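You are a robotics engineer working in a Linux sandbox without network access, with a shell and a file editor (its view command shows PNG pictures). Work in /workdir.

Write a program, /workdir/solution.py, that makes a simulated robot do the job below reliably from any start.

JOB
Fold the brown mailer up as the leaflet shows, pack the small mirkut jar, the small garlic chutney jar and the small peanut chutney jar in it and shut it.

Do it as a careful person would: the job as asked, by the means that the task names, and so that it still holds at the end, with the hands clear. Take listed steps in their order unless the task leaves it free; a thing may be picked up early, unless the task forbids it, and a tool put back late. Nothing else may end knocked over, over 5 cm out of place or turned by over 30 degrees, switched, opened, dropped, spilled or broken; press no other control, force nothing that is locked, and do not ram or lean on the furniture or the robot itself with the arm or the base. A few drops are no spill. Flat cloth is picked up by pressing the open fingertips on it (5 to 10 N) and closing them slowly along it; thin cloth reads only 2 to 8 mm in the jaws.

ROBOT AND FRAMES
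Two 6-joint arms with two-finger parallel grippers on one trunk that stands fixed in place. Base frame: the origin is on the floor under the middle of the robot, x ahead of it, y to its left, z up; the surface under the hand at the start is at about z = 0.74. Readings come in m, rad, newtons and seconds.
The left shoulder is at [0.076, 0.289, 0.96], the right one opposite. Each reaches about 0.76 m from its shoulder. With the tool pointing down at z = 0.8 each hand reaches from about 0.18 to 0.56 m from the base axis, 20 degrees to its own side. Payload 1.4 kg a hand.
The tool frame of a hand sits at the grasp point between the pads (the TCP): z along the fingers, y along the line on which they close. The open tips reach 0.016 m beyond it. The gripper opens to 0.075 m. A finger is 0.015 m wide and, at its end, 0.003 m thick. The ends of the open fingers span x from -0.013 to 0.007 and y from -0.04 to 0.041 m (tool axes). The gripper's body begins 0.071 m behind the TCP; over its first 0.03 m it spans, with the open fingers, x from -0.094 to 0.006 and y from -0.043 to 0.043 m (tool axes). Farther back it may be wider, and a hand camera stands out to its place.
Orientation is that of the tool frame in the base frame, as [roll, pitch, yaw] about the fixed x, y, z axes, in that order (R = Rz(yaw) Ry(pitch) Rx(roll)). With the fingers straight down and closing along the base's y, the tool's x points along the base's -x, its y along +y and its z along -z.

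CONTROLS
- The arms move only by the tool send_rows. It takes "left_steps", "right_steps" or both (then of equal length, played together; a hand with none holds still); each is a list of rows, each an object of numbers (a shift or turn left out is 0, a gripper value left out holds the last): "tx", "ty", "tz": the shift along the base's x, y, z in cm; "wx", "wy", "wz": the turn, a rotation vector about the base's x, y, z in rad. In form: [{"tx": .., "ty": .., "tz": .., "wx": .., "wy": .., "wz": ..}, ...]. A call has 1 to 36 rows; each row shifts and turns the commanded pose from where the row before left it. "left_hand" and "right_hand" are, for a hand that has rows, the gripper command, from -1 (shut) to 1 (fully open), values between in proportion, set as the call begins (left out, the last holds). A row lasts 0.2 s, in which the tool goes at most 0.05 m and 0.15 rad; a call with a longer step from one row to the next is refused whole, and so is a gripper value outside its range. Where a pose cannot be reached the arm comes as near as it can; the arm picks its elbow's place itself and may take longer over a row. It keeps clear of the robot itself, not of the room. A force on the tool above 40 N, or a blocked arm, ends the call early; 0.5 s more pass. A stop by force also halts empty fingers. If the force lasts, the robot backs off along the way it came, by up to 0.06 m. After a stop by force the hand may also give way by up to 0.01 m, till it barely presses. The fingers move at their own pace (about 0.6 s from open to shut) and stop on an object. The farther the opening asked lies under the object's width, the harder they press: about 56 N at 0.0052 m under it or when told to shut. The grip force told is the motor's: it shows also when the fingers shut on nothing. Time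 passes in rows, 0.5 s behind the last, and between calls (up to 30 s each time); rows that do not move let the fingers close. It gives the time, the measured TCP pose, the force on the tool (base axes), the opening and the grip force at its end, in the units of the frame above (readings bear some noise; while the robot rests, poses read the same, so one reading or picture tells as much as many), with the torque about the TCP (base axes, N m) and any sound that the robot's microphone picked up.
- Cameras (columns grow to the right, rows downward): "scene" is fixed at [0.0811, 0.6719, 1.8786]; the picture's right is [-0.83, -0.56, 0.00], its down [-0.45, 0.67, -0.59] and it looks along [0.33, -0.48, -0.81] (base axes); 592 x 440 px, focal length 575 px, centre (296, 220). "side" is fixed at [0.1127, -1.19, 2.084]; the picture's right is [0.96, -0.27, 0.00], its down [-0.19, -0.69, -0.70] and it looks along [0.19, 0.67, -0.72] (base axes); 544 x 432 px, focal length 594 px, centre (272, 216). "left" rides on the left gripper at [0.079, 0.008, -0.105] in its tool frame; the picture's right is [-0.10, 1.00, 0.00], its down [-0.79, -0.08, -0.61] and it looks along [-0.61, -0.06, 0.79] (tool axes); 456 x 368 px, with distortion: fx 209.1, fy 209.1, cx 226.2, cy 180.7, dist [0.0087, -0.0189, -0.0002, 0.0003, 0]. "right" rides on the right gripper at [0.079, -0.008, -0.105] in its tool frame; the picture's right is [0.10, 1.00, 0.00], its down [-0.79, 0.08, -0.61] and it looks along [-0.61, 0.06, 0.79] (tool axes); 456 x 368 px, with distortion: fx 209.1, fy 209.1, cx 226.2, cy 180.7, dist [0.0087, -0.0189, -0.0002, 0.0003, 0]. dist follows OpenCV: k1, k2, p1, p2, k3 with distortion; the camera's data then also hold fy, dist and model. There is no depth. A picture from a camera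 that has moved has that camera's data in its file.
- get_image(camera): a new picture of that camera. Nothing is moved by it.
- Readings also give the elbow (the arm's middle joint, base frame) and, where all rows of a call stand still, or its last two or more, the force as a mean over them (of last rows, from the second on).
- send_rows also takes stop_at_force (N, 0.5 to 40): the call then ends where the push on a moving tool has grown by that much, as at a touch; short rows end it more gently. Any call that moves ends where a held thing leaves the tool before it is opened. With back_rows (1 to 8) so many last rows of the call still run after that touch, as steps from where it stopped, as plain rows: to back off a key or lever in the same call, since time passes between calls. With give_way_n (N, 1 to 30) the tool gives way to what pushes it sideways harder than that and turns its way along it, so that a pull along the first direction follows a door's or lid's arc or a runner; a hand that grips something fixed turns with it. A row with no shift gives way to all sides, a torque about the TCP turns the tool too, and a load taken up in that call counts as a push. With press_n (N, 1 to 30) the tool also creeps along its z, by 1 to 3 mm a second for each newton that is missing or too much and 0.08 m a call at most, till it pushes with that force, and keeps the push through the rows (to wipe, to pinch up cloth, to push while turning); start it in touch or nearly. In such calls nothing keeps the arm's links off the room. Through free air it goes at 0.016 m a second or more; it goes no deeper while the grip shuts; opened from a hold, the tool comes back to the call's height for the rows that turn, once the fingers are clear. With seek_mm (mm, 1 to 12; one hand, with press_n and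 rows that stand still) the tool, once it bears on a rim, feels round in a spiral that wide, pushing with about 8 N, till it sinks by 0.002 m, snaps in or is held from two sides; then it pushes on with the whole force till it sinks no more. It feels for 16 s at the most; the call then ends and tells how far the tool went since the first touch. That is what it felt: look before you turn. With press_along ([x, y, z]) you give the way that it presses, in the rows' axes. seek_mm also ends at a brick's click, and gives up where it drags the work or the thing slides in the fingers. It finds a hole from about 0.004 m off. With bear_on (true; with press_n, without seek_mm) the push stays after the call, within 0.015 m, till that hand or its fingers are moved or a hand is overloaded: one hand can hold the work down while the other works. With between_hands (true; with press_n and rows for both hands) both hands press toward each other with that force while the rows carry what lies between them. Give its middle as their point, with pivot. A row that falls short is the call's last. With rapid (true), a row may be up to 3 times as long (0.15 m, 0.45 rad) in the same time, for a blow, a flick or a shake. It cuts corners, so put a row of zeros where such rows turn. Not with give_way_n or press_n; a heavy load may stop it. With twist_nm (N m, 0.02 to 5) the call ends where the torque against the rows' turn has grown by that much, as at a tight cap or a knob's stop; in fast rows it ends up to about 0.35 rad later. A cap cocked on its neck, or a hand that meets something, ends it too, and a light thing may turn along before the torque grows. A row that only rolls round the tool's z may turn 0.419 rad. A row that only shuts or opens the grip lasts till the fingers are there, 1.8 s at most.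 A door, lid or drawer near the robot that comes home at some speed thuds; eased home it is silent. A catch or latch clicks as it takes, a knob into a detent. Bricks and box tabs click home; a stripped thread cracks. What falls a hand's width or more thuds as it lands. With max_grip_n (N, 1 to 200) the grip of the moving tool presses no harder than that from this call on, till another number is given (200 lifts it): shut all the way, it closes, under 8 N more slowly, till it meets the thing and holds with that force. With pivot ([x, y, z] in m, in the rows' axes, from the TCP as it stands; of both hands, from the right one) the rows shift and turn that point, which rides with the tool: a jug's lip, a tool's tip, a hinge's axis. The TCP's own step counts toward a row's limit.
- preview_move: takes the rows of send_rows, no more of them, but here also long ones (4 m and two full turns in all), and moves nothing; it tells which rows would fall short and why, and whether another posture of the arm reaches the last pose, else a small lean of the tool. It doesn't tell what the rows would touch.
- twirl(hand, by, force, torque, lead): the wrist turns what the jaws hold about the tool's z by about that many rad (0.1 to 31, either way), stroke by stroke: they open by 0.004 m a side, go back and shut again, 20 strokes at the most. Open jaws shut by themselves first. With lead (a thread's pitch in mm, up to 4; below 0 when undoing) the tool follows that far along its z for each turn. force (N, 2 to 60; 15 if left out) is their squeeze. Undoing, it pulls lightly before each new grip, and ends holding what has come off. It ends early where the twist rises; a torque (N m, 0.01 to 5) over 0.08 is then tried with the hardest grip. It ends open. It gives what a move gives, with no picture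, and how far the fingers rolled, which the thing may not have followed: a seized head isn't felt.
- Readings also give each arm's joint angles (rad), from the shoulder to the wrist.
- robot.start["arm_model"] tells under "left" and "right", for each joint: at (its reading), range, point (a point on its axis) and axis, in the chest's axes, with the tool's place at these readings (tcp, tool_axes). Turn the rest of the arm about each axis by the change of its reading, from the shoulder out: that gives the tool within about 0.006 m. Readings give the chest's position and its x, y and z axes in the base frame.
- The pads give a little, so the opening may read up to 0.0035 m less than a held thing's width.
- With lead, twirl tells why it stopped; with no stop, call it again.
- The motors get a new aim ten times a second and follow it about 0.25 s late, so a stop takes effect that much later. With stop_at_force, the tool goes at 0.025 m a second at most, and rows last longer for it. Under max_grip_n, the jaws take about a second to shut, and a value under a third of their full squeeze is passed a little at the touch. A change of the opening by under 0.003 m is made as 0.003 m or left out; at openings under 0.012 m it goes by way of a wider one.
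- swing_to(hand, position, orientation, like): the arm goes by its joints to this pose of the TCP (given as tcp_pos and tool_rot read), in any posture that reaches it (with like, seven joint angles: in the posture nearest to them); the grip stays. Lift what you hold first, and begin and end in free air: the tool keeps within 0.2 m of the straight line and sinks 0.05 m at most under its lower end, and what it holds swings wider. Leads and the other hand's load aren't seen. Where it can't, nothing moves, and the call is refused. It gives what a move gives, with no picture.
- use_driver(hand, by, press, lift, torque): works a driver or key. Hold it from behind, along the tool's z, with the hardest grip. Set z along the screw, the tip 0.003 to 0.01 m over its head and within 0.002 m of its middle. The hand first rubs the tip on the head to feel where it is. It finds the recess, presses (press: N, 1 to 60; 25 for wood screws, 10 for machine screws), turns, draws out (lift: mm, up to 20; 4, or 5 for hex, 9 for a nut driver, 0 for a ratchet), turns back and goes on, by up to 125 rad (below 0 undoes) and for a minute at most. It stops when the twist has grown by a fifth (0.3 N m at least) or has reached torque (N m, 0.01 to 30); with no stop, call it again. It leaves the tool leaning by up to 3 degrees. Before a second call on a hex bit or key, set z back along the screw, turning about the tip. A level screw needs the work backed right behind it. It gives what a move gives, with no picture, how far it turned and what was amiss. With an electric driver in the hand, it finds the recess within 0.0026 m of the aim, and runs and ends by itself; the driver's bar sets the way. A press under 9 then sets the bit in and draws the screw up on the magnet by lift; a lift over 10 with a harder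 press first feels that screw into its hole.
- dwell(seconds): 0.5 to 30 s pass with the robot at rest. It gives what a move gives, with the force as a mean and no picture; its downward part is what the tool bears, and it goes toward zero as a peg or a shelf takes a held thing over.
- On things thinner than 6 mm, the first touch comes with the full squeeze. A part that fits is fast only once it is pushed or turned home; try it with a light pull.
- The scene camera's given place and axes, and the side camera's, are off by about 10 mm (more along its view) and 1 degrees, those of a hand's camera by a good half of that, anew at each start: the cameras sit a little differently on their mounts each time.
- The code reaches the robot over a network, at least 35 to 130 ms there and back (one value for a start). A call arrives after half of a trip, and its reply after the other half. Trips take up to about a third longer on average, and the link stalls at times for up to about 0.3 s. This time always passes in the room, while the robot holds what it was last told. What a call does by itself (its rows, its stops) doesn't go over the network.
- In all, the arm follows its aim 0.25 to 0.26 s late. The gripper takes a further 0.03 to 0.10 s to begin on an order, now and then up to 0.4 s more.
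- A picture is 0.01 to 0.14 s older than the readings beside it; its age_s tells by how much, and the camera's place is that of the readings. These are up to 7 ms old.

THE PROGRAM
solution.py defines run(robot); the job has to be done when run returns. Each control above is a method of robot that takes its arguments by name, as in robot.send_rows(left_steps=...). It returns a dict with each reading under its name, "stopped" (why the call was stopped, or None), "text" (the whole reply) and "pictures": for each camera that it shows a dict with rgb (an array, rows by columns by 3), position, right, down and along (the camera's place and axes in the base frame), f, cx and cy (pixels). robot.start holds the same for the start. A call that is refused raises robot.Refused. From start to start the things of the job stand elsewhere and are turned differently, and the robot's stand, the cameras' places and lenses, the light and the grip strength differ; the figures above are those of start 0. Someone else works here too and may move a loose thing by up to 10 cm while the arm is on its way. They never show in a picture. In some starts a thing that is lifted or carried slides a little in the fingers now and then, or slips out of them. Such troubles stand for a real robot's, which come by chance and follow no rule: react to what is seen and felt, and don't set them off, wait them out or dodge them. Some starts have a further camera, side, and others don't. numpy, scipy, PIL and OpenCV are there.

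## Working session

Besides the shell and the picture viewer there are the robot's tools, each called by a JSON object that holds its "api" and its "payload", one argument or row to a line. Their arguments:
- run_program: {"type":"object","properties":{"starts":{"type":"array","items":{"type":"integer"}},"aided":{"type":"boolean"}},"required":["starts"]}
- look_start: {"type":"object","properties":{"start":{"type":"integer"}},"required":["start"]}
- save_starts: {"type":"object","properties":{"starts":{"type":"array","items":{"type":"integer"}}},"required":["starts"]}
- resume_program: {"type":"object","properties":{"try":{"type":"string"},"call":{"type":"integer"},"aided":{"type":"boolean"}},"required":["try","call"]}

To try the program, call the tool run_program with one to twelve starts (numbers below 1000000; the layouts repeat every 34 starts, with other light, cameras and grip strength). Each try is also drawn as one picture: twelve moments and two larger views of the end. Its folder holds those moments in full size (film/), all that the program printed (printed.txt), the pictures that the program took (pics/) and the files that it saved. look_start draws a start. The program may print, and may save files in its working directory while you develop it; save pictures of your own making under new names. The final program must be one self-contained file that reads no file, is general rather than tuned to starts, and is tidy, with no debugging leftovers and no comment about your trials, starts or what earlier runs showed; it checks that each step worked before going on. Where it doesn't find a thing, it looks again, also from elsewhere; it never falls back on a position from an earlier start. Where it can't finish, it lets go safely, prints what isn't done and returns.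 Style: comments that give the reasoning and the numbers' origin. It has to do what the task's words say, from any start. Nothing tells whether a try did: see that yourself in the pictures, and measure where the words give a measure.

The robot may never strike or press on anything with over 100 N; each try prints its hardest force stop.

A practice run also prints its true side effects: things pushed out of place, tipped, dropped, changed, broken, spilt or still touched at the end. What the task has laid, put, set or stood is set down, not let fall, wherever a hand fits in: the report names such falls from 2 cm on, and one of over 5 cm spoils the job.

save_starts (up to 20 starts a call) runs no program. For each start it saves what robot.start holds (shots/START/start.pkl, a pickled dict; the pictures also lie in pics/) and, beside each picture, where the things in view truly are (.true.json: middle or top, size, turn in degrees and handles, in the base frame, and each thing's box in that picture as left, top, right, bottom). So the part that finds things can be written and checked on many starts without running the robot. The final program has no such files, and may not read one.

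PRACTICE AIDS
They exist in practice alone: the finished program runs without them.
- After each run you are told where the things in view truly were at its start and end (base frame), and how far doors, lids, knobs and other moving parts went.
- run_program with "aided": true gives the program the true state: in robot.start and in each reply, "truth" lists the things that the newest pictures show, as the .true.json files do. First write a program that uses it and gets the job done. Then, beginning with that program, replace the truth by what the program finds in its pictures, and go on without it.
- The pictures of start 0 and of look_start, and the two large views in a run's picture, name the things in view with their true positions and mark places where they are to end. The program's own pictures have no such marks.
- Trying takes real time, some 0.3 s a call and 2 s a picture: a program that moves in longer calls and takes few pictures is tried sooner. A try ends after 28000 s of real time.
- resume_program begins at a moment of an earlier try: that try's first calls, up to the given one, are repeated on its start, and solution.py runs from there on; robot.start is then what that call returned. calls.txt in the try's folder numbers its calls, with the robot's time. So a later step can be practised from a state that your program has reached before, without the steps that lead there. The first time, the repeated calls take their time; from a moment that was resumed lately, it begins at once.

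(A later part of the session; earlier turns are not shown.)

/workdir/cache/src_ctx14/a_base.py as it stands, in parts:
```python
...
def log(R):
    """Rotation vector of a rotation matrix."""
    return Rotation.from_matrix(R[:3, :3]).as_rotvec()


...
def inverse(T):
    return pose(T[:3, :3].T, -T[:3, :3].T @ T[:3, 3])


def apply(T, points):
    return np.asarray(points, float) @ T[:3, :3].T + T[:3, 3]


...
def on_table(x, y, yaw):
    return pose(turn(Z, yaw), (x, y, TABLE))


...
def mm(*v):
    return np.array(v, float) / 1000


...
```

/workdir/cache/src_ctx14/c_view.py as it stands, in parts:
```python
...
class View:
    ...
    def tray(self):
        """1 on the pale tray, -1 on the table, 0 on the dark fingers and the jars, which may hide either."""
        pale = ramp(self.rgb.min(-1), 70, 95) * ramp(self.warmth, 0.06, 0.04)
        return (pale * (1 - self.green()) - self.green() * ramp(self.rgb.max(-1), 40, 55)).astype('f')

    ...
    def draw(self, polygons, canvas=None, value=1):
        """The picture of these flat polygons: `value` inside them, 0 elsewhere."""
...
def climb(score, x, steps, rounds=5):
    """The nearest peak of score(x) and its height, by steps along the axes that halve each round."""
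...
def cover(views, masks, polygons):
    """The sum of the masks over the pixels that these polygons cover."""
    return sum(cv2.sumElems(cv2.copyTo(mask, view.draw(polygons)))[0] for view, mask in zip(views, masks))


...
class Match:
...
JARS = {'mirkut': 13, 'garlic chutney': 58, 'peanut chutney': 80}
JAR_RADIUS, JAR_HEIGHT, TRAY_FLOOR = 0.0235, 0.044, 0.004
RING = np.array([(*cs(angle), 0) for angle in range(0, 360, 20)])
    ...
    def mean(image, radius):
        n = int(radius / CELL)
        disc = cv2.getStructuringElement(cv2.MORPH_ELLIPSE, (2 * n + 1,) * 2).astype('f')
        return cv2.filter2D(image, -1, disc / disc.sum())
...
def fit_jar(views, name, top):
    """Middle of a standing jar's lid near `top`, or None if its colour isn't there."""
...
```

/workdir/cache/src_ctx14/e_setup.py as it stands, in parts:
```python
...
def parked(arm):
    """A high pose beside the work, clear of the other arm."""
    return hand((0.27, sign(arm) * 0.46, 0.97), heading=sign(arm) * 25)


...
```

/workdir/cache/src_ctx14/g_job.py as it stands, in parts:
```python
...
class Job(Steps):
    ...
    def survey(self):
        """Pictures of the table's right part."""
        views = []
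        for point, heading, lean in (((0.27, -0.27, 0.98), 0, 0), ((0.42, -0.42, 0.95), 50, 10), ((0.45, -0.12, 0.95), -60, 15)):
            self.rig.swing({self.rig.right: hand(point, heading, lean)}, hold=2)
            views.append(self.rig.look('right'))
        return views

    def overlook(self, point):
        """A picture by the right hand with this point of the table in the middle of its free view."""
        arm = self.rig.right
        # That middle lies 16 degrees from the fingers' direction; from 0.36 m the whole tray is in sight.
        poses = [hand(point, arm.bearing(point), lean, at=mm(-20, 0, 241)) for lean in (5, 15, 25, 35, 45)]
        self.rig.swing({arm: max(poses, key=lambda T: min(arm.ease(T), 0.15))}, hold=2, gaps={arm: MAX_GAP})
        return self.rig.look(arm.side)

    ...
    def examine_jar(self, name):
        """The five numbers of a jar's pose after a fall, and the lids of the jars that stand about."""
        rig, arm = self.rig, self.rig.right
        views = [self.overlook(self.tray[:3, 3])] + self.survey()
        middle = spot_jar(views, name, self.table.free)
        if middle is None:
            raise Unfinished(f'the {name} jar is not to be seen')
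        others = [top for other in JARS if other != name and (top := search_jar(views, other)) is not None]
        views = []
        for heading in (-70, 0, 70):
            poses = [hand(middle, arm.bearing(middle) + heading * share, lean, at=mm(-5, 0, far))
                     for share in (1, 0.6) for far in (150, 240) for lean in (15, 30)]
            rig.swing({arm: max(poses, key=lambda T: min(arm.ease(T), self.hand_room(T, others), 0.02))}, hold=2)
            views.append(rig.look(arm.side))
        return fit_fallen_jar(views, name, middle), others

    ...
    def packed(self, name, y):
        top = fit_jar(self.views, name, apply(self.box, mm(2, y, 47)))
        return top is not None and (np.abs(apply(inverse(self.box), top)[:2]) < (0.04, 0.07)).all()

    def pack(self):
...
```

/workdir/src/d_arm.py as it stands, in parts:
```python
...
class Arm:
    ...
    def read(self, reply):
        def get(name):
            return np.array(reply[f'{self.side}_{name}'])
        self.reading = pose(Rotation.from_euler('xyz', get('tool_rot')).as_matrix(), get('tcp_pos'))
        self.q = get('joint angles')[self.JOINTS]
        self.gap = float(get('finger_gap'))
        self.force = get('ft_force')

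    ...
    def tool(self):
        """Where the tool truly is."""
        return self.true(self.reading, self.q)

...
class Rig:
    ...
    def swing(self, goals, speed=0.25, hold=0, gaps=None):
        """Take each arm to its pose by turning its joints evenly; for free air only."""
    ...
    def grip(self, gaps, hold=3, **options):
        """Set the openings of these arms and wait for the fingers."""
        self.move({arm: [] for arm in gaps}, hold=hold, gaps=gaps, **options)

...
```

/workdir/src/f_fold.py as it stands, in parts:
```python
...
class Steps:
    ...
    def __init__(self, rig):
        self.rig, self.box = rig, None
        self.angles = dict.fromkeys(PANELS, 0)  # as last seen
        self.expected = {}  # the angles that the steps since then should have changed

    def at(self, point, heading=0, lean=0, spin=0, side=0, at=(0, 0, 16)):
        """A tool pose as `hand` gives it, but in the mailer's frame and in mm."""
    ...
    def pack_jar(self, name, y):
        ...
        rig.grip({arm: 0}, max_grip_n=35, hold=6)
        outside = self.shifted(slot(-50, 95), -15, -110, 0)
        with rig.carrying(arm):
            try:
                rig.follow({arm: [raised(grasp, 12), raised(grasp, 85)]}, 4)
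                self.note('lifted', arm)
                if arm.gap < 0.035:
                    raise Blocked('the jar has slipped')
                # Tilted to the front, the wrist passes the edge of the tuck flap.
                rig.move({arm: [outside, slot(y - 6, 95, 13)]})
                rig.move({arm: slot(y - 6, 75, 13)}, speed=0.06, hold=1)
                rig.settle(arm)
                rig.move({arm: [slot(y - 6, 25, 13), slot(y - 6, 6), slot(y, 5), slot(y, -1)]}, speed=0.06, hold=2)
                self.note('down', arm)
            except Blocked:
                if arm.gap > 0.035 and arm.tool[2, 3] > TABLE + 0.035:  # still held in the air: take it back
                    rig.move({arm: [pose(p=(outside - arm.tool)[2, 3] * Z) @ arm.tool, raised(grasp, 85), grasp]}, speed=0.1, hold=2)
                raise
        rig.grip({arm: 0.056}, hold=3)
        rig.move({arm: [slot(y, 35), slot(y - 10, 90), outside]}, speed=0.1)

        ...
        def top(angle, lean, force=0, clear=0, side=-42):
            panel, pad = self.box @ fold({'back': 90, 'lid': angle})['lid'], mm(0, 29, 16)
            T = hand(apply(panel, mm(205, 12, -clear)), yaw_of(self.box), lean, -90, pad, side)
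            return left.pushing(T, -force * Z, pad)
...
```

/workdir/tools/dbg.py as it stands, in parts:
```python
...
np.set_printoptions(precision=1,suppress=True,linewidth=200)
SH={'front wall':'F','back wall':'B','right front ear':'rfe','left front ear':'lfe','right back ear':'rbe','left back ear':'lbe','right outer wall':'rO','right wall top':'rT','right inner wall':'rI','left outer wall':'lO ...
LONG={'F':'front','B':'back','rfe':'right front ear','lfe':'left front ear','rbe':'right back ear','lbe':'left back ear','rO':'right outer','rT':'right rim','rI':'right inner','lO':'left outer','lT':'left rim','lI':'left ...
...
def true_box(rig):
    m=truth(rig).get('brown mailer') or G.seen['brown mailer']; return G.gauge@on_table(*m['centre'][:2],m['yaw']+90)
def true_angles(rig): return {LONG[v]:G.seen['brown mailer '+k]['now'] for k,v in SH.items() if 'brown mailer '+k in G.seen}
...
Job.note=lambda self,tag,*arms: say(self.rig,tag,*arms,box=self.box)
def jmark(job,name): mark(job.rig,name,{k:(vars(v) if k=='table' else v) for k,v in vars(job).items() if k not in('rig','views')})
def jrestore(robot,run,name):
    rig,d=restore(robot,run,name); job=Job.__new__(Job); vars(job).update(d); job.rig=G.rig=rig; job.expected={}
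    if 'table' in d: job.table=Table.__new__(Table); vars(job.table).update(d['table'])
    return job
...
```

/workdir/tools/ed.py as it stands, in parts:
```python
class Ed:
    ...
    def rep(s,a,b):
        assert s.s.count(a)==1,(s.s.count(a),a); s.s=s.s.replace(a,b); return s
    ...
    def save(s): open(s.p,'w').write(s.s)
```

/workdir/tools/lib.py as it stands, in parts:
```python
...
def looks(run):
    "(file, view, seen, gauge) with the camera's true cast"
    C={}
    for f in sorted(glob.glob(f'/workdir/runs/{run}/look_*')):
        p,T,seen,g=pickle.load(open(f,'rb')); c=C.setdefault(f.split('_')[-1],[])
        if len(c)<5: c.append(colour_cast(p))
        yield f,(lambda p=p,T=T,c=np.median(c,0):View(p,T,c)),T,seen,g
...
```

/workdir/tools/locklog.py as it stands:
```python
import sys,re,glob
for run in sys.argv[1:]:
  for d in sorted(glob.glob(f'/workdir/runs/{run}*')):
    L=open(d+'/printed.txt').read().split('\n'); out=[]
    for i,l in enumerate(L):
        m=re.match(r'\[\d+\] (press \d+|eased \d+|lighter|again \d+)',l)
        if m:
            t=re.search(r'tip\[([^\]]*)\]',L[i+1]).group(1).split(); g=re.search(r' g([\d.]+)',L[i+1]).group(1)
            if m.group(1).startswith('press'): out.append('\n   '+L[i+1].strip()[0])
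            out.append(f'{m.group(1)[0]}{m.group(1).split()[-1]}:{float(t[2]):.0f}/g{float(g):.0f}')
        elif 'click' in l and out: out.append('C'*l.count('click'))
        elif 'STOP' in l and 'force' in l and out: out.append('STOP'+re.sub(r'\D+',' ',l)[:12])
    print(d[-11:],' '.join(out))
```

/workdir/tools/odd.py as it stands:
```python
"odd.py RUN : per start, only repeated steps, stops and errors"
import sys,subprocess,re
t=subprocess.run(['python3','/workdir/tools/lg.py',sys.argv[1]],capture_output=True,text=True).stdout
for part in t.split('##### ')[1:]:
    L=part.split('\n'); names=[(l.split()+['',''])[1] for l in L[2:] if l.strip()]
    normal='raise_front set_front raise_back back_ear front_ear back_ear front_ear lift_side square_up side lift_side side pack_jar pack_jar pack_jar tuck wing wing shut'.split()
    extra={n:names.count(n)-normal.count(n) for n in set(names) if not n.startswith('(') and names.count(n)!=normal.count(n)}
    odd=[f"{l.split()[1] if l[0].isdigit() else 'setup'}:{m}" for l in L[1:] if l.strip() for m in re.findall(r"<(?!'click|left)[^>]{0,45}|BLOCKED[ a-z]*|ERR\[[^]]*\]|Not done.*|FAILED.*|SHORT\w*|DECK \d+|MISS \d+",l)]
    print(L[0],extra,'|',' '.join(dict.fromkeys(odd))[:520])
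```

```bash
cd /workdir; python3 tools/odd.py 090; python3 tools/locklog.py 090; grep -v '^$' runs/090_start64/printed.txt | sed -n '/== pack_jar/,$p' | sed -E 's/ (F|B|rfe|lfe|rbe|lbe|rO|rT|rI|lO|lT|lI)[=~]?[0-9]+//g' | cut -c1-170 | head -50
```

```text
090_start59 {'recentre': 1} | 
090_start60 {'recentre': 2} | raise_front:ERR[6.5 0.5 -0.2] tuck:SHORTlb shut:ERR[3. 0.3 -0.3]
090_start64 {'stand_up': 1, 'recentre': 2, 'pack_jar': -2} | raise_front:ERR[6.4 0.3 0.5] pack_jar:SHORTr pack_jar:BLOCKED it found no way there stand_up:Not done: packing the jars, shutting the lid (the mirkut jar is not to be seen). t t t DONE
090_start65 {'recentre': 1} | raise_front:ERR[5.3 -1.5 0.2] set_front:ERR[3.3 0.5 -0.5]
090_start67 {'recentre': 1} | raise_front:ERR[3.2 -0.1 -0.5] square_up:<row 2 (left hand): the force on the tool pass
090_start59 
   r p20:17/g9 e45:17/g8 e10:17/g9 e5:17/g9 llighter:19/g14 a20:16/g14 
   r p22:15/g9 e45:15/g8 e10:15/g9 e5:15/g9 llighter:19/g14 a22:15/g14 
   r p24:14/g9 e45:14/g8 e10:14/g9 e5:13/g9 CC llighter:18/g14 a24:11/g14 CC 
   l p20:23/g9 e10:22/g9 e5:16/g9 llighter:18/g14 a20:14/g14
090_start60 
   r p20:28/g9 e10:21/g9 e5:16/g9 llighter:17/g14 a20:14/g14 CC 
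   l p22:20/g9 e10:18/g9 e5:18/g9 llighter:19/g14 a22:16/g14
090_start64 
   r p22:24/g9 e10:16/g9 e5:16/g9 llighter:18/g14 a22:13/g14 CC 
   l p20:22/g9 e10:21/g9 e5:18/g9 llighter:18/g14 a20:15/g14
090_start65 
   r p20:26/g10 e10:16/g9 e5:16/g9 llighter:17/g14 a20:13/g14 CC 
   l p20:22/g9 e10:19/g9 e5:16/g9 llighter:18/g14 a20:14/g14
090_start67 
   r p22:22/g9 e45:23/g9 CC e10:15/g9 e5:15/g9 llighter:18/g14 a22:13/g14 CC 
   l p20:20/g9 e10:20/g9 e5:17/g9 llighter:18/g14 a20:15/g14
== pack_jar_m call 683
   jar err [-8.1 -1.3  0. ]
[729] at jar: (406,130,0) y5 t0 L~2
    r tip[ -25.3 -393.9   22.8] lag[-0.6  0.4 -0.8][-0. -0.  0.] E[ 0.6  0.1 -1.8] g70.0
[734] lifted: (406,130,0) y5 t0 L~2
    r tip[ -23.4 -393.1  106.4] lag[-2.4 -0.3  0.6][ 0.  0. -0.] E[-1.2 -0.3  3.2] g42.2
[744] down: (406,130,1) y5 t0
    r tip[ 2.2 49.5 23.9] lag[-2.1 -1.5 -4. ][-0.  0. -0.] E[ 0.1  0.5 -0.5] g42.2
LOC [752] pack_jar: (415,125,5) 
== stand_up_m call 717
   SHORT [('right', '(row 8: the arm would meet the other arm; short by 0.007 m and 0.035 rad; no clear posture')]
   SHORT [('right', '(row 8: the arm would meet the other arm; short by 0.007 m and 0.035 rad; no clear posture')]
   SHORT [('right', '(row 8: the arm would meet the other arm; short by 0.007 m and 0.035 rad; no clear posture')]
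BLOCKED it found no way there; nothing moved
LOC [775] stand_up: (415,125,5) 
== pack_jar_m2 call 749
Not done: packing the jars, shutting the lid (the mirkut jar is not to be seen).
   tray [ 511.3 -275.7] -4 err [-2.  -2.1  0.4]
   tray [ 509.8 -275.7] -4 err [-3.5 -2.1  0.4]
[805] down: (406,130,0) y5 t0
    r tip[  61.2 -466.2    6.4] lag[ 1.  -0.1 -0.1][ 0. -1. -0.] E[-0.1 -0.  -1.1] g26.8
[808] held: (406,130,0) y5 t0
    r tip[  61.2 -465.8    6.4] lag[ 0.9 -0.4 -0.2][-0. -1.  0.] E[-0.1 -0.1 -1.1] g2.4
[809] drag: (406,130,0) y5 t0
    r tip[  62.6 -456.8    7. ] lag[ 2.6  9.3 -0.7][ 1. -1. -0.] E[ 0.6  2.7 -1.3] g2.4
[810] drag: (406,130,0) y5 t0
    r tip[  65.4 -432.2    6.2] lag[2.8 3.7 0.1][ 0. -1. -0.] E[ 0.8  2.4 -1.1] g2.4
[811] drag: (406,130,0) y5 t0
    r tip[  69.4 -411.3    6.4] lag[ 1.7  1.8 -0.1][-0. -1. -0.] E[ 1.   2.4 -1.2] g2.4
[812] drag: (406,130,0) y5 t0
    r tip[  72.5 -389.6    6.2] lag[ 1.7 -0.8  0. ][-0. -1. -0.] E[ 1.1  1.9 -1.1] g2.4
[813] drag: (406,130,0) y5 t0
    r tip[  77.  -370.1    6.2] lag[ 0.3 -0.9  0. ][-1. -0. -0.] E[ 1.   1.8 -1. ] g2.4
[814] drag: (406,130,0) y5 t0
    r tip[  80.1 -350.     6. ] lag[ 0.3 -1.5  0.2][-1. -0.  0.] E[ 1.   1.5 -0.9] g2.4
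[815] drag: (406,130,0) y5 t0
    r tip[  84.4 -331.1    6.3] lag[-0.8 -0.8 -0.1][-1. -0.  0.] E[ 0.8  1.5 -1. ] g2.4
[816] drag: (406,130,0) y5 t0
    r tip[  85.1 -330.6    6.6] lag[-1.6 -1.3 -0.4][-1. -0.  0.] E[ 0.6  1.2 -1. ] g2.4
[817] drag: (406,130,0) y5 t0
    r tip[  84.8 -330.8    5.7] lag[-1.2 -1.1  0.5][-1. -0.  0.] E[ 0.4  1.1 -0.7] g2.4
   tray [ 542.3 -142.2] -24 err [-3.   0.7  0.4]
DONE
```

```bash
cd /workdir && grep -n "def fit_jar" -B2 -A75 src/c_view.py; sed -n 168,187p tools/dbg.py; ls runs/090_start64/look_* | tail -22 | xargs -n1 basename | tr '\n' ' '; cat tools/lib.py | head -20
```

```text
388-
389-
390:def fit_jar(views, name, top):
391-    """Middle of a standing jar's lid near `top`, or None if its colour isn't there."""
392-    masks = [2 * view.lid(JARS[name]) - 1 for view in views]
393-
394-    def lid(x):  # 13 mm deep
395-        return [np.r_[x, top[2] - depth] + JAR_RADIUS * RING for depth in mm(0, 6.5, 13)]
396-    x, score = climb(lambda x: cover(views, masks, lid(x)), top[:2], [0.012, 0.012])
397-    return np.r_[x, top[2]] if score > 0.2 * sum(view.draw(lid(x)).sum() for view in views) > 0 else None
398-
399-
400-def spot_jar(views, name, free):
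401-    """Rough middle of a jar that may lie on its side, or None: where on the `free` part
402-    of the map the views agree best on its colour."""
403-    maps = [cv2.GaussianBlur(view.chart(view.lid(JARS[name]), 0.03), (0, 0), 0.015 / CELL) for view in views]
404-    score = np.sqrt(maps).sum(0) * free
405-    j, i = np.unravel_index(score.argmax(), score.shape)
406-    return GROUND[j, i] + 0.026 * Z if score[j, i] > 0.5 else None
407-
408-
409-def jar_pose(x, y, z, tilt, heading):
410-    """The frame in a jar's middle, with z toward its lid; its foot points along `heading`."""
411-    return pose(turn(Z, heading) @ turn(Y, -tilt), (x, y, z))
412-
413-
414-def fit_fallen_jar(views, name, middle):
415-    """The five numbers of jar_pose for a jar near `middle` that stands, lies or is upside down."""
416-    masks = []
417-    for view in views:
418-        red, green, blue = cv2.split(np.log(view.rgb + 3))
419-        coloured = ramp(np.hypot(green - blue, red - green), 0.4, 0.6) * (1 - view.green())
420-        others = sum(view.lid(hue) for other, hue in JARS.items() if other != name)
421-        # The body shows its contents and a label that is as pale as the tray.
422-        body = coloured * (0.8 - others) - 0.1 - view.green()
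423-        masks.append([(mask * ~view.robot()).astype('f') for mask in (body, 2 * view.lid(JARS[name]) - 1)])
424-
425-    def score(x, tilt):
426-        T, total = jar_pose(*x[:3], tilt, x[3]), 0
427-        for view, (body, lid) in zip(views, masks):
428-            eye = apply(inverse(T), view.T[:3, 3])
429-            across, ring = mm(22) * unit(np.cross(Z, eye)), mm(22) * RING  # the clear glass doesn't show
430-
431-            def barrel(*heights):  # looks like its two ends and the section between them
432-                ends = np.outer(mm(*heights), Z)
433-                return [apply(T, part) for part in (ends[0] + ring, ends[1] + ring, np.r_[ends + across, ends[::-1] - across])]
434-            (near, front), (far, back) = ((barrel(11, 22), lid), (barrel(-22, 11), body))[::1 if eye[2] > 0.011 else -1]
435-            total += cover([view], [front], near) + cover([view], [back], near + far) - cover([view], [back], near)
436-        return total
437-    starts = [(0, 0), (180, 0), *((90, heading) for heading in range(0, 360, 60))]
438-    (x, _), tilt = max(((climb(lambda x: score(x, tilt), [*middle, heading], [0.008, 0.008, 0.004, 20], 4), tilt)
439-                        for tilt, heading in starts), key=lambda top: top[0][1])
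440-    return np.r_[x[:2], np.clip(x[2], TABLE + 0.023, TABLE + 0.036), tilt, x[3]]
441-
442-
443-def fit_tray(views, guesses):
444-    """The tray's pose, or None: something pale of its size, with table round it."""
445-    masks = [view.tray() for view in views]
446-    margin = TRAY_RIM + np.sign(TRAY_RIM) * mm(20, 20, 0)
447-
448-    def score(T, masks=masks):
449-        inside, around = ([apply(T, rim * [1, 1, k]) for k in (0, 0.5, 1)] for rim in (TRAY_RIM, margin))
450-        return 2 * cover(views, masks, inside) - cover(views, masks, around)
451-    tray = fit_outline(score, guesses)
452-    # Jars and fingers hide up to half of it.
453-    area = sum(view.draw([apply(tray, margin)]).sum() for view in views)
454-    return tray if score(tray) > 0.35 * area > 0 else None
455-
456-
457-def find_tray(views):
458-    """The tray's pose, or None. The jars stand in a row along it."""
459-    lids = np.array([lid for name in JARS if (lid := search_jar(views, name)) is not None])
460-    if len(lids) < 2:
461-        return None
462-    along = np.linalg.svd(lids - lids.mean(0))[2][0]
463-    return fit_tray(views, [on_table(*lids.mean(0)[:2], np.degrees(np.arctan2(along[1], along[0])))])
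464-
    T=_fo(self,views,g)
    if G.seen: print('   mailer',T[:2,3]*1e3,round(yaw_of(T)),'err',err(T,true_box(G.rig)))
    return T
Job.fit_outline=_fo2
_look=Rig.look
class Tap:
    def __init__(s,rig): s.rig,s.r=rig,rig.robot
    def get_image(s,camera):
        p=s.p=s.r.get_image(camera=camera)
        if 'truth' in p:
            s.rig.reply['truth']=p['truth']
            for t in p['truth']: G.seen[t['name']]=t
        return p
def look(self,camera):
    tap=self.robot=Tap(self)
    try: v=_look(self,camera)
    finally: self.robot=tap.r
    picture=tap.p['pictures'][camera]; G.pics=getattr(G,'pics',{})|{camera:picture}
    G.looks=getattr(G,'looks',0)+1; pickle.dump((picture,v.T,dict(G.seen),G.gauge),open(f'look_{G.looks:03d}_{camera}.pkl','wb')); return v
Rig.look=look
look_069_right.pkl look_070_left.pkl look_071_right.pkl look_072_left.pkl look_073_right.pkl look_074_right.pkl look_075_right.pkl look_076_left.pkl look_077_right.pkl look_078_right.pkl look_079_right.pkl look_080_right.pkl look_081_right.pkl look_082_left.pkl look_083_right.pkl look_084_right.pkl look_085_right.pkl look_086_right.pkl look_087_right.pkl look_088_right.pkl look_089_right.pkl look_090_right.pkl import glob,pickle,json,sys
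exec(''.join(open(f).read() for f in sorted(glob.glob('/workdir/src/*.py'))))
np.set_printoptions(precision=3,suppress=True,linewidth=200)
_VI=View.__init__
View.__init__=lambda s,p,T,cast=None:_VI(s,p,T,colour_cast(p) if cast is None else cast)
def looks(run):
    "(file, view, seen, gauge) with the camera's true cast"
    C={}
    for f in sorted(glob.glob(f'/workdir/runs/{run}/look_*')):
        p,T,seen,g=pickle.load(open(f,'rb')); c=C.setdefault(f.split('_')[-1],[])
        if len(c)<5: c.append(colour_cast(p))
        yield f,(lambda p=p,T=T,c=np.median(c,0):View(p,T,c)),T,seen,g
def shot(n):
    s=pickle.load(open(f'/workdir/shots/{n}/start.pkl','rb')); T={}
    for f in glob.glob(f'/workdir/shots/{n}/pics/*.true.json')+glob.glob(f'/workdir/shots/{n}/*.true.json'):
        j=json.load(open(f)); j=j if isinstance(j,list) else j.get('things',j)
        for t in j: T[t['name']]=t
    return s,T
```

```bash
cd /workdir && cat > /tmp/p.py <<'E'
exec(open('/workdir/tools/lib.py').read())
L={f.split('look_')[1][:3]:(mk,T,seen,g) for f,mk,T,seen,g in looks('090_start64')}
rows_=[]
for k in ('076','077'):
    mk,T,seen,g=L[k]; v=mk(); m=v.lid(JARS['mirkut'])
    t=seen['small mirkut jar']; top=apply(g,np.array(t['centre']))+[0,0,.022]
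    lid=[np.r_[top[:2],top[2]-d]+JAR_RADIUS*RING for d in mm(0,6.5,13)]
    D=v.draw(lid); im=np.clip(v.rgb,0,255).astype('u1').copy()
    cs_,_=cv2.findContours((D>0.5).astype('u1'),cv2.RETR_LIST,cv2.CHAIN_APPROX_NONE); cv2.drawContours(im,cs_,-1,(0,0,255),1)
    print(k,D.sum(),(D*m).sum(),top)
    rows_.append(np.hstack([im,np.dstack([(m*255).astype('u1')]*3)]))
cv2.imwrite('/workdir/v/a.png',np.vstack(rows_)[...,::-1])
E
python3 /tmp/p.py; grep -n "def lid" -A12 src/c_view.py; grep -n "^def cover" -A10 src/c_view.py; grep -n "def draw" -A22 src/c_view.py
```

```text
076 876 403.95245 [0.413 0.177 0.787]
077 469 307.4486 [0.413 0.177 0.787]
102:    def lid(self, colour):
103-        """1 where a pixel has the hue of this jar's lid, 0 elsewhere."""
104-        red, green, blue = cv2.split(np.log(self.rgb + 3))
105-        # Glare moves a hue straight toward grey. Wood, the strongest other hue, lies 0.55 from grey.
106-        direction = np.degrees(np.arctan2(green - blue, red - green))
107-        return (ramp(np.abs(direction - colour), 13, 8) * ramp(np.hypot(green - blue, red - green), 0.6, 0.8)).astype('f')
108-
109-    def project(self, points, T=None):
110-        v = apply(inverse(self.T if T is None else T), points) @ self.K.T
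111-        return np.clip(v[..., :2] / np.maximum(v[..., 2:], 1e-4), -5000, 5000)
112-
113-    def draw(self, polygons, canvas=None, value=1):
114-        """The picture of these flat polygons: `value` inside them, 0 elsewhere."""
--
394:    def lid(x):  # 13 mm deep
395-        return [np.r_[x, top[2] - depth] + JAR_RADIUS * RING for depth in mm(0, 6.5, 13)]
396-    x, score = climb(lambda x: cover(views, masks, lid(x)), top[:2], [0.012, 0.012])
397-    return np.r_[x, top[2]] if score > 0.2 * sum(view.draw(lid(x)).sum() for view in views) > 0 else None
398-
399-
400-def spot_jar(views, name, free):
401-    """Rough middle of a jar that may lie on its side, or None: where on the `free` part
402-    of the map the views agree best on its colour."""
403-    maps = [cv2.GaussianBlur(view.chart(view.lid(JARS[name]), 0.03), (0, 0), 0.015 / CELL) for view in views]
404-    score = np.sqrt(maps).sum(0) * free
405-    j, i = np.unravel_index(score.argmax(), score.shape)
406-    return GROUND[j, i] + 0.026 * Z if score[j, i] > 0.5 else None
261:def cover(views, masks, polygons):
262-    """The sum of the masks over the pixels that these polygons cover."""
263-    return sum(cv2.sumElems(cv2.copyTo(mask, view.draw(polygons)))[0] for view, mask in zip(views, masks))
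264-
265-
266-def fit_outline(score, guesses):
267-    """The pose on the table with the highest score, sought round some guesses."""
268-    def value(x):
269-        return score(on_table(*x))
270-
271-    def best(starts):
113:    def draw(self, polygons, canvas=None, value=1):
114-        """The picture of these flat polygons: `value` inside them, 0 elsewhere."""
115-        canvas = np.zeros(self.warmth.shape, 'u1') if canvas is None else canvas
116-        P = self.K @ inverse(self.T)[:3]
117-        for polygon in polygons:
118-            v = apply(P, polygon)
119-            depth = v[:, 2] - 0.02
120-            if depth.min() < 0:  # cut off what lies behind the camera
121-                later = np.roll(depth, -1)
122-                cuts = v + (np.roll(v, -1, 0) - v) * (depth / (depth - later + 1e-12))[:, None]
123-                v = np.stack([v, cuts], 1)[np.c_[depth > 0, depth * later < 0]]
124-            if len(v):
125-                cv2.fillPoly(canvas, [(16 * v[:, :2] / v[:, 2:] + 0.5).astype('i')], value, shift=4)
126-        return canvas
127-
128-    def chart(self, image, height=0):
129-        """An image of this camera as a map of the level `height` over the table; 0 where unseen."""
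130-        return np.nan_to_num(sample(image, self.project(GROUND + height * Z)))
131-
132-    def across(self, points, tangents, outward, T=None):
133-        """Pixels of edge points, and unit pixel normals that point to the outward side."""
134-        uv = self.project(points, T)
135-        t = self.project(points + 1e-4 * tangents, T) - uv
```

View /workdir/v/a.png

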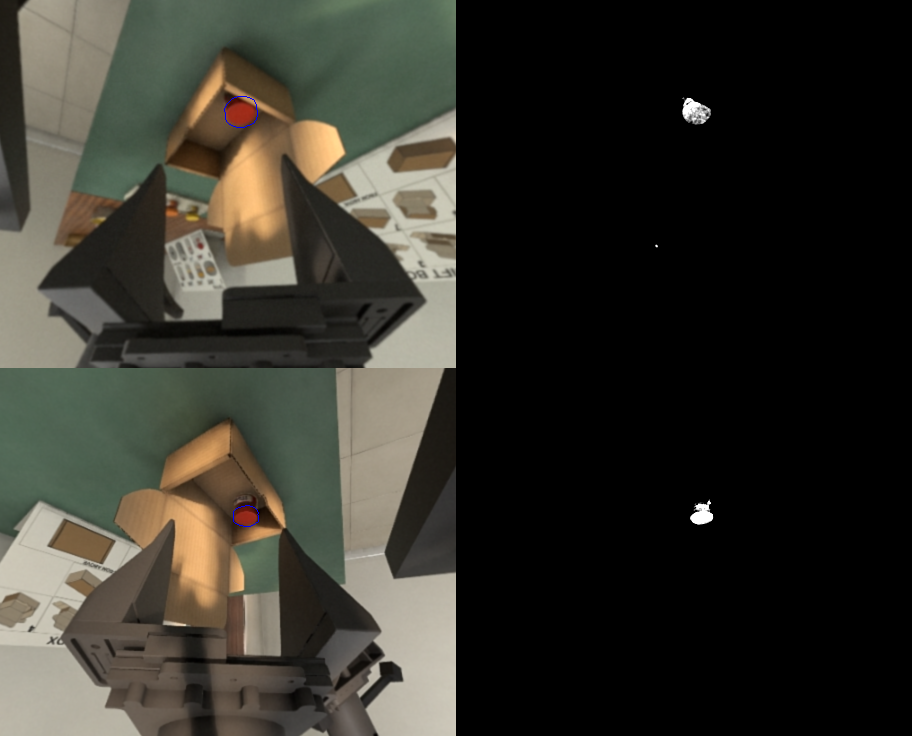

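```bash
cd /workdir && cat > tools/packstat.py <<'E'
exec(open('/workdir/tools/lib.py').read())
import re
out=[]
for run in sorted(glob.glob('/workdir/runs/08[238]_*')+glob.glob('/workdir/runs/090_*')+glob.glob('/workdir/runs/076_*')):
    run=run.split('/')[-1]; L=list(looks(run)); done=set()
    for (f,mk,T,seen,g),(f2,mk2,T2,seen2,g2) in zip(L,L[1:]):
        if not(f.endswith('left.pkl') and f2.endswith('right.pkl')) or 'brown mailer' not in seen2: continue
        a=lambda k:seen2.get('brown mailer '+k,{}).get('now',0)
        if a('left outer wall')<85 or a('left inner wall')<80 or a('tuck flap')>20: continue
        m=seen2['brown mailer']; box=g2@on_table(*m['centre'][:2],m['yaw']+90); V=None
        ins=[np.linalg.norm(np.array(seen2[f'small {n} jar']['centre'])[:2]-m['centre'][:2])<.09 for n in JARS]
        if tuple(ins) in done: continue
        done.add(tuple(ins)); V=[mk(),mk2()]
        for (n,hue),y,i in zip(JARS.items(),(48,0,-48),ins):
            if not i and not all(ins[:list(JARS).index(n)]): continue
            top=apply(box,mm(2,y,47)); masks=[v.lid(hue) for v in V]
            lid=lambda x,ds=mm(0,6.5,13):[np.r_[x,top[2]-d]+JAR_RADIUS*RING for d in ds]
            x,s=climb(lambda x:cover(V,[2*m-1 for m in masks],lid(x)),top[:2],[.012,.012])
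            old=s/sum(v.draw(lid(x)).sum() for v in V)
            per=[cover([v],[m],lid(x,[0]))/max(1,v.draw(lid(x,[0])).sum()) for v,m in zip(V,masks)]
            out.append((n,i,run,old,*per))
pickle.dump(out,open('/workdir/cache/packstat.pkl','wb'))
for n in JARS:
    for i in (True,False):
        R=[o for o in out if o[0]==n and o[1]==i]; A=np.array([o[3:] for o in R])
        print(n,i,len(R),'old',np.percentile(A[:,0],[0,10,50,90,100]).round(2),'max view',np.percentile(A[:,1:].max(1),[0,10,50,90,100]).round(2),'min view',np.percentile(A[:,1:].min(1),[0,10,50,90,100]).round(2))
        k=np.argsort(A[:,0])[::1 if i else -1][:3]; print('    ',[(R[j][2][-2:],A[j].round(2).tolist()) for j in k])
E
timeout 550 python3 tools/packstat.py
```

```text
mirkut True 84 old [0.05 0.24 0.36 0.47 0.54] max view [0.73 0.78 0.83 0.87 0.89] min view [0.48 0.71 0.78 0.82 0.86]
     [('48', [0.05, 0.57, 0.81]), ('64', [0.09, 0.48, 0.76]), ('47', [0.2, 0.7, 0.77])]
mirkut False 29 old [nan nan nan nan nan] max view [0. 0. 0. 0. 0.] min view [0. 0. 0. 0. 0.]
     [('48', [nan, 0.0, 0.0]), ('51', [nan, 0.0, 0.0]), ('55', [nan, 0.0, 0.0])]
garlic chutney True 55 old [0.02 0.61 0.68 0.79 0.82] max view [0.74 0.9  0.94 0.97 0.98] min view [0.22 0.87 0.92 0.95 0.96]
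     [('48', [0.02, 0.22, 0.74]), ('65', [0.57, 0.86, 0.9]), ('39', [0.6, 0.88, 0.87])]
garlic chutney False 29 old [nan nan nan nan nan] max view [0. 0. 0. 0. 0.] min view [0. 0. 0. 0. 0.]
     [('48', [nan, 0.0, 0.0]), ('51', [nan, 0.0, 0.0]), ('55', [nan, 0.0, 0.0])]
peanut chutney True 27 old [0.61 0.69 0.74 0.78 0.81] max view [0.93 0.96 0.99 1.   1.  ] min view [0.9  0.91 0.95 0.97 0.98]
     [('38', [0.61, 0.95, 0.9]), ('58', [0.66, 0.93, 0.96]), ('40', [0.69, 0.98, 0.98])]
peanut chutney False 28 old [nan nan nan nan nan] max view [0. 0. 0. 0. 0.] min view [0. 0. 0. 0. 0.]
     [('48', [nan, 0.0, 0.0]), ('51', [nan, 0.0, 0.0]), ('55', [nan, 0.0, 0.0])]/workdir/tools/packstat.py:19: RuntimeWarning: invalid value encountered in divide
  old=s/sum(v.draw(lid(x)).sum() for v in V)
```

```bash
cd /workdir && grep -n "def search_jar" -A16 src/c_view.py; grep -n "^def parked" -A12 src/e_setup.py; python3 - <<'E'
exec(open('/workdir/tools/ed.py').read())
e=Ed('src/c_view.py')
e.rep("""    x, score = climb(lambda x: cover(views, masks, lid(x)), top[:2], [0.012, 0.012])
    return np.r_[x, top[2]] if score > 0.2 * sum(view.draw(lid(x)).sum() for view in views) > 0 else None
""","""    x, _ = climb(lambda x: cover(views, masks, lid(x)), top[:2], [0.012, 0.012])
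    # A wall may hide the lid's side, so only its top has to show the colour: on 55 % of it, in one view.
    shown = any(cover([view], [mask], lid(x)[:1]) > 0.1 * view.draw(lid(x)[:1]).sum() > 0 for view, mask in zip(views, masks))
    return np.r_[x, top[2]] if shown else None
""").save()
e=Ed('src/g_job.py')
e.rep("""        top = fit_jar(self.views, name, apply(self.box, mm(2, y, 47)))
        return top is not None and (np.abs(apply(inverse(self.box), top)[:2]) < (0.04, 0.07)).all()
""",'''        """Whether a jar is seen in the mailer or, if it is hidden, was set down where the mailer now stands."""
        top = fit_jar(self.views, name, apply(self.box, mm(2, y, 47)))
        top = self.set_down.get(name) if top is None else top
        return top is not None and (np.abs(apply(inverse(self.box), top)[:2]) < (0.04, 0.07)).all()
''')
e.rep("""        rig, arm = self.rig, self.rig.right
        views = [self.overlook(self.tray[:3, 3])] + self.survey()
""","""        rig, arm = self.rig, self.rig.right
        rig.swing({rig.left: parked(rig.left)})
        views = [self.overlook(self.tray[:3, 3])] + self.survey()
""").save()
e=Ed('src/f_fold.py')
e.rep("""        self.expected = {}  # the angles that the steps since then should have changed
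""","""        self.expected = {}  # the angles that the steps since then should have changed
        self.set_down = {}  # where the hand has left each jar
""")
e.rep("""        rig.grip({arm: 0.056}, hold=3)
""","""        if arm.gap > 0.035 and np.linalg.norm(arm.lag) < 0.012:
            self.set_down[name] = arm.tool[:3, 3]
        rig.grip({arm: 0.056}, hold=3)
""").save()
e=Ed('tools/dbg.py')
print([l for l in e.s.split('\n') if 'def jrestore' in l or 'Job.__new__' in l or 'vars(job)' in l])
E
sed -n 146,152p tools/dbg.py
```

```text
373:def search_jar(views, name):
374-    """Middle of a standing jar's lid, or None: a disc of its colour that all views put in
375-    one place at the lid's height, with tray or table round it."""
376-    def mean(image, radius):
377-        n = int(radius / CELL)
378-        disc = cv2.getStructuringElement(cv2.MORPH_ELLIPSE, (2 * n + 1,) * 2).astype('f')
379-        return cv2.filter2D(image, -1, disc / disc.sum())
380-    scores = []
381-    for view in views:
382-        lid = view.chart(view.lid(JARS[name]), TRAY_FLOOR + JAR_HEIGHT)
383-        green = view.chart(view.green())
384-        scores.append((mean(lid, 0.02) - 1.2 * mean(lid, 0.045)) * ramp(mean(green, 0.1), 0.05, 0.2))
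385-    score = np.clip(scores, 0, None).sum(0)
386-    j, i = np.unravel_index(score.argmax(), score.shape)
387-    return GROUND[j, i] + (TRAY_FLOOR + JAR_HEIGHT) * Z if score[j, i] > 0.3 else None
388-
389-
7:def parked(arm):
8-    """A high pose beside the work, clear of the other arm."""
9-    return hand((0.27, sign(arm) * 0.46, 0.97), heading=sign(arm) * 25)
10-
11-
12-def park(rig, *arms):
13-    rig.swing({arm: parked(arm) for arm in arms or rig.arms.values()}, hold=1, gaps=dict.fromkeys(arms, MAX_GAP))
14-
15-
16-def find_blank(rig):
17-    """The flat blank's pose, to within some centimetres."""
18-    def best(cameras):
19-        return max((search_blank(rig.look(camera)) for camera in cameras), key=lambda found: found[1])
["def jmark(job,name): mark(job.rig,name,{k:(vars(v) if k=='table' else v) for k,v in vars(job).items() if k not in('rig','views')})", 'def jrestore(robot,run,name):', '    rig,d=restore(robot,run,name); job=Job.__new__(Job); vars(job).update(d); job.rig=G.rig=rig; job.expected={}']
def jmark(job,name): mark(job.rig,name,{k:(vars(v) if k=='table' else v) for k,v in vars(job).items() if k not in('rig','views')})
def jrestore(robot,run,name):
    rig,d=restore(robot,run,name); job=Job.__new__(Job); vars(job).update(d); job.rig=G.rig=rig; job.expected={}
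    if 'table' in d: job.table=Table.__new__(Table); vars(job.table).update(d['table'])
    return job
def ang(rig,*k): a=true_angles(rig); return ' '.join(f"{n}={a[LONG[n]]:.1f}" for n in k if LONG[n] in a)
```

```bash
cd /workdir && sed -i "s/job.rig=G.rig=rig; job.expected={}/job.rig=G.rig=rig; job.expected={}; job.set_down={}/" tools/dbg.py && cat > tools/huestat.py <<'E'
exec(open('/workdir/tools/lib.py').read())
S={n:[] for n in JARS}
for run in sorted(glob.glob('/workdir/runs/08[238]_*')+glob.glob('/workdir/runs/090_*')+glob.glob('/workdir/runs/076_*')):
    run=run.split('/')[-1]; L=list(looks(run))
    for f,mk,T,seen,g in L[-32:]:
        if 'scene' in f or 'side' in f or seen.get('brown mailer lid',{}).get('now',0)>30: continue
        v=None
        for n,hue in JARS.items():
            t=seen.get(f'small {n} jar')
            if not t or t.get('tilt',0)>5: continue
            top=apply(g,np.array(t['centre']))+[0,0,.022]; v=v or mk(); D=v.draw([top+.013*RING])>0
            if D.sum()<40: continue
            r,gr,b=np.log(v.rgb[D]+3).T; d=np.degrees(np.arctan2(gr-b,r-gr)); s=np.hypot(gr-b,r-gr); ok=(abs(d-hue)<22)&(s>.5)
            if ok.mean()>.85: S[n].append((np.median(d[ok]),np.median(s[ok]),int(run[-2:]),top[1]>0))
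for n,A in S.items():
    A=np.array(A)
    for k in (0,1):
        B=A[A[:,3]==k]; print(n,'box' if k else 'tray',len(B),np.percentile(B[:,0],[0,2,10,50,90,98,100]).round(0),np.percentile(B[:,1],[0,2,10,50,90]).round(2))
E
timeout 570 python3 tools/huestat.py
```

```text
mirkut tray 54 [ 9. 10. 11. 12. 14. 14. 16.] [0.85 0.87 0.94 1.07 1.14]
mirkut box 355 [14. 15. 16. 18. 20. 21. 23.] [1.09 1.19 1.23 1.31 1.38]
garlic chutney tray 114 [49. 50. 52. 56. 59. 61. 62.] [0.83 0.85 0.95 1.07 1.2 ]
garlic chutney box 297 [49. 57. 59. 61. 63. 65. 66.] [0.96 1.2  1.26 1.35 1.47]
peanut chutney tray 204 [77. 78. 79. 80. 81. 81. 82.] [0.77 0.89 1.04 1.24 1.35]
peanut chutney box 230 [78. 78. 78. 80. 81. 81. 83.] [1.15 1.2  1.28 1.47 1.65]
```

```bash
cd /workdir && grep -n "^JARS" -B3 -A2 src/*.py
```

```text
src/c_view.py-362-
src/c_view.py-363-# The jars in the order of the task, each with the direction of its lid's hue from grey:
src/c_view.py-364-# red, orange and yellow, like their labels.
src/c_view.py:365:JARS = {'mirkut': 13, 'garlic chutney': 58, 'peanut chutney': 80}
src/c_view.py-366-JAR_RADIUS, JAR_HEIGHT, TRAY_FLOOR = 0.0235, 0.044, 0.004
src/c_view.py-367-RING = np.array([(*cs(angle), 0) for angle in range(0, 360, 20)])
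```

```bash
cd /workdir && cat src/a_base.py src/b_mailer.py | head -215
```

```text
"""Fold a flat roll-end mailer, pack three jars in it and shut it.

Lengths are in metres unless a name or comment says mm; angles that describe the
mailer or the lean of a hand are in degrees. Poses are 4 x 4 matrices.
"""
import re
from contextlib import contextmanager
from itertools import combinations, product

import cv2
import numpy as np
from scipy.optimize import least_squares
from scipy.spatial.transform import Rotation

X, Y, Z = np.eye(3)
TABLE = 0.74      # height of the work surface
ROW = 0.2         # seconds that a row of send_rows lasts
MAX_GAP = 0.075   # the gripper's full opening
TIP = 0.016       # the fingertips reach this far beyond the TCP


class Unfinished(Exception):
    """A step could not be done; the text says which."""


class Blocked(Unfinished):
    """A motion could not be made or was cut short."""


# ---------------------------------------------------------------- geometry

def unit(v):
    v = np.asarray(v, float)
    return v / np.linalg.norm(v, axis=-1, keepdims=True)


def exp(w):
    """Rotation matrix of a rotation vector."""
    return cv2.Rodrigues(np.asarray(w, float))[0]


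def log(R):
    """Rotation vector of a rotation matrix."""
    return Rotation.from_matrix(R[:3, :3]).as_rotvec()


def turn(axis, degrees):
    return exp(np.asarray(axis, float) * np.radians(degrees))


def pose(R=np.eye(3), p=(0, 0, 0)):
    T = np.eye(4)
    T[:3, :3], T[:3, 3] = R, p
    return T


def inverse(T):
    return pose(T[:3, :3].T, -T[:3, :3].T @ T[:3, 3])


def apply(T, points):
    return np.asarray(points, float) @ T[:3, :3].T + T[:3, 3]


def about(point, R):
    """The motion that turns by R about a point."""
    return pose(R, point - R @ point)


def nudged(T, x):
    """T shifted by x[:3] and turned in place by x[3:]."""
    return pose(exp(x[3:6]) @ T[:3, :3], T[:3, 3] + x[:3])


def offset(A, B):
    """The six numbers by which B has to be nudged to become A."""
    return np.r_[A[:3, 3] - B[:3, 3], log(A[:3, :3] @ B[:3, :3].T)]


def on_table(x, y, yaw):
    return pose(turn(Z, yaw), (x, y, TABLE))


def yaw_of(T):
    return np.degrees(np.arctan2(T[1, 0], T[0, 0]))


def mm(*v):
    return np.array(v, float) / 1000


def cs(degrees):
    return np.cos(np.radians(degrees)), np.sin(np.radians(degrees))


def raised(T, height):
    return pose(p=mm(0, 0, height)) @ T


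def ramp(v, low, high):
    return np.clip((v - low) / (high - low), 0, 1)


def jacobian(f, x, r):
    return np.column_stack([(f(x + 1e-5 * e) - r) / 1e-5 for e in np.eye(len(x))])


# ---------------------------------------------------------------- the mailer
# The mailer's frame has its origin under the middle of the bottom panel, x toward the
# lid, y to the left. All figures are the die-cut's dimensions in mm, as it lies flat.

CARD = 0.003  # thickness


class Panel:
    def __init__(self, parent, crease, outward, outline):
        self.parent = parent
        self.crease = mm(*crease, 1.5)       # creases run in the card's middle plane
        self.outward = np.asarray(outward, float)
        self.axis = np.cross(outward, Z)     # a positive angle folds the panel up
        self.outline = np.array([mm(x, y, 1.5) for x, y in outline])


def cut_panels():
    def whole(half):
        return half + [(x, -y) for x, y in half[::-1]]

    panels = {
        'bottom': Panel(None, (0, 0), X, whole([(-56.5, 98.2), (56.5, 98.2)])),
        'front': Panel('bottom', (-56.5, 0), -X,
                       whole([(-113, 4), (-116, 8), (-123.5, 11.5), (-123.5, 95), (-56.5, 95)])),
        'back': Panel('bottom', (56.5, 0), X, whole([(56.5, 95), (123.5, 95)])),
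        'lid': Panel('back', (123.5, 0), X, whole([(123.5, 87.7), (234, 87.7)])),
        'tuck': Panel('lid', (234, 0), X, whole([(234, 83), (276, 83), (285, 80), (292.5, 73.5), (296, 63)])),
    }
    ear = [(60.5, 95), (60.5, 144), (64, 147.5), (106, 147.5), (119.8, 123), (121.7, 95)]
    wing = [(127, 87.7), (131, 104), (140, 119), (155, 133), (174, 145.5), (208, 145.5), (228, 87.7)]
    for side, s in (('left', 1), ('right', -1)):
        for name, parent, crease, outline in (
                ('front ear', 'front', 95, [(-x, y) for x, y in ear]),
                ('back ear', 'back', 95, ear),
                ('outer', 'bottom', 98.2, [(-58, 98.2), (-58, 165.5), (58, 165.5), (58, 98.2)]),
                ('rim', side + ' outer', 165.3, [(-54, 165.3), (-54, 172), (54, 172), (54, 165.3)]),
                ('inner', side + ' rim', 172, [(-54, 172), (-51, 237), (51, 237), (54, 172)]),
                ('wing', 'lid', 87.7, wing)):
            panels[f'{side} {name}'] = Panel(parent, (0, s * crease), s * Y, [(x, s * y) for x, y in outline])
    return panels


PANELS = cut_panels()


def fold(angles):
    """For each panel, the motion from its flat place to its folded one."""
    # The angle of the bottom is its tilt: a half-folded mailer may lie on its back wall.
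    frames = {'bottom': about(PANELS['back'].crease, turn(Y, angles.get('bottom', 0)))}
    for name, panel in PANELS.items():
        if panel.parent:
            frames[name] = frames[panel.parent] @ about(panel.crease, turn(panel.axis, angles.get(name, 0)))
    return frames


def faces(box, angles):
    """The mailer's panels as polygons in the room."""
    frames = fold(angles)
    return [apply(box @ frames[name], panel.outline) for name, panel in PANELS.items()]


def panel_map():
    """The flat blank at one cell a mm, from -300 mm on: the number of the panel there, or -1."""
    canvas = np.full((600, 600), -1, 'i')
    for number, panel in enumerate(PANELS.values()):
        cv2.fillPoly(canvas, [np.round(16000 * panel.outline[:, :2] + 4800).astype('i')], number, shift=4)
    return canvas


PANEL_MAP = panel_map()


def panel_at(points):
    i, j = np.clip(1000 * np.moveaxis(points[..., :2], -1, 0) + 300.5, 0, 599).astype('i')
    return PANEL_MAP[j, i]


class Borders:
    """Points along the borders of the flat blank's panels, each standing for `lengths` of border."""

    def __init__(self, step=0.005):
        rows = []
        for number, panel in enumerate(PANELS.values()):
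            sense = np.sign(cv2.contourArea(panel.outline[:, :2].astype('f'), True))
            for a, b in zip(panel.outline, np.roll(panel.outline, -1, 0)):
                n = max(1, int(np.linalg.norm(b - a) / step))
                normal = sense * unit(np.cross(b - a, Z))
                for t in (np.arange(n) + 0.5) / n:
                    point = a + t * (b - a)
                    near, far = panel_at(point + np.outer((0.0015, 0.006), normal))
                    if near < number:  # a crease belongs to the panel that it carries
                        # Slits narrower than 6 mm show no clean table colour.
                        rows.append((point, normal, (b - a) / n, number, near >= 0, max(near, far) < 0))
        self.points, self.normals, self.pieces, self.owners, self.creases, self.open = map(np.array, zip(*rows))


BORDERS = Borders()
EDGE_POINTS, EDGE_NORMALS = BORDERS.points[BORDERS.open], BORDERS.normals[BORDERS.open]
```

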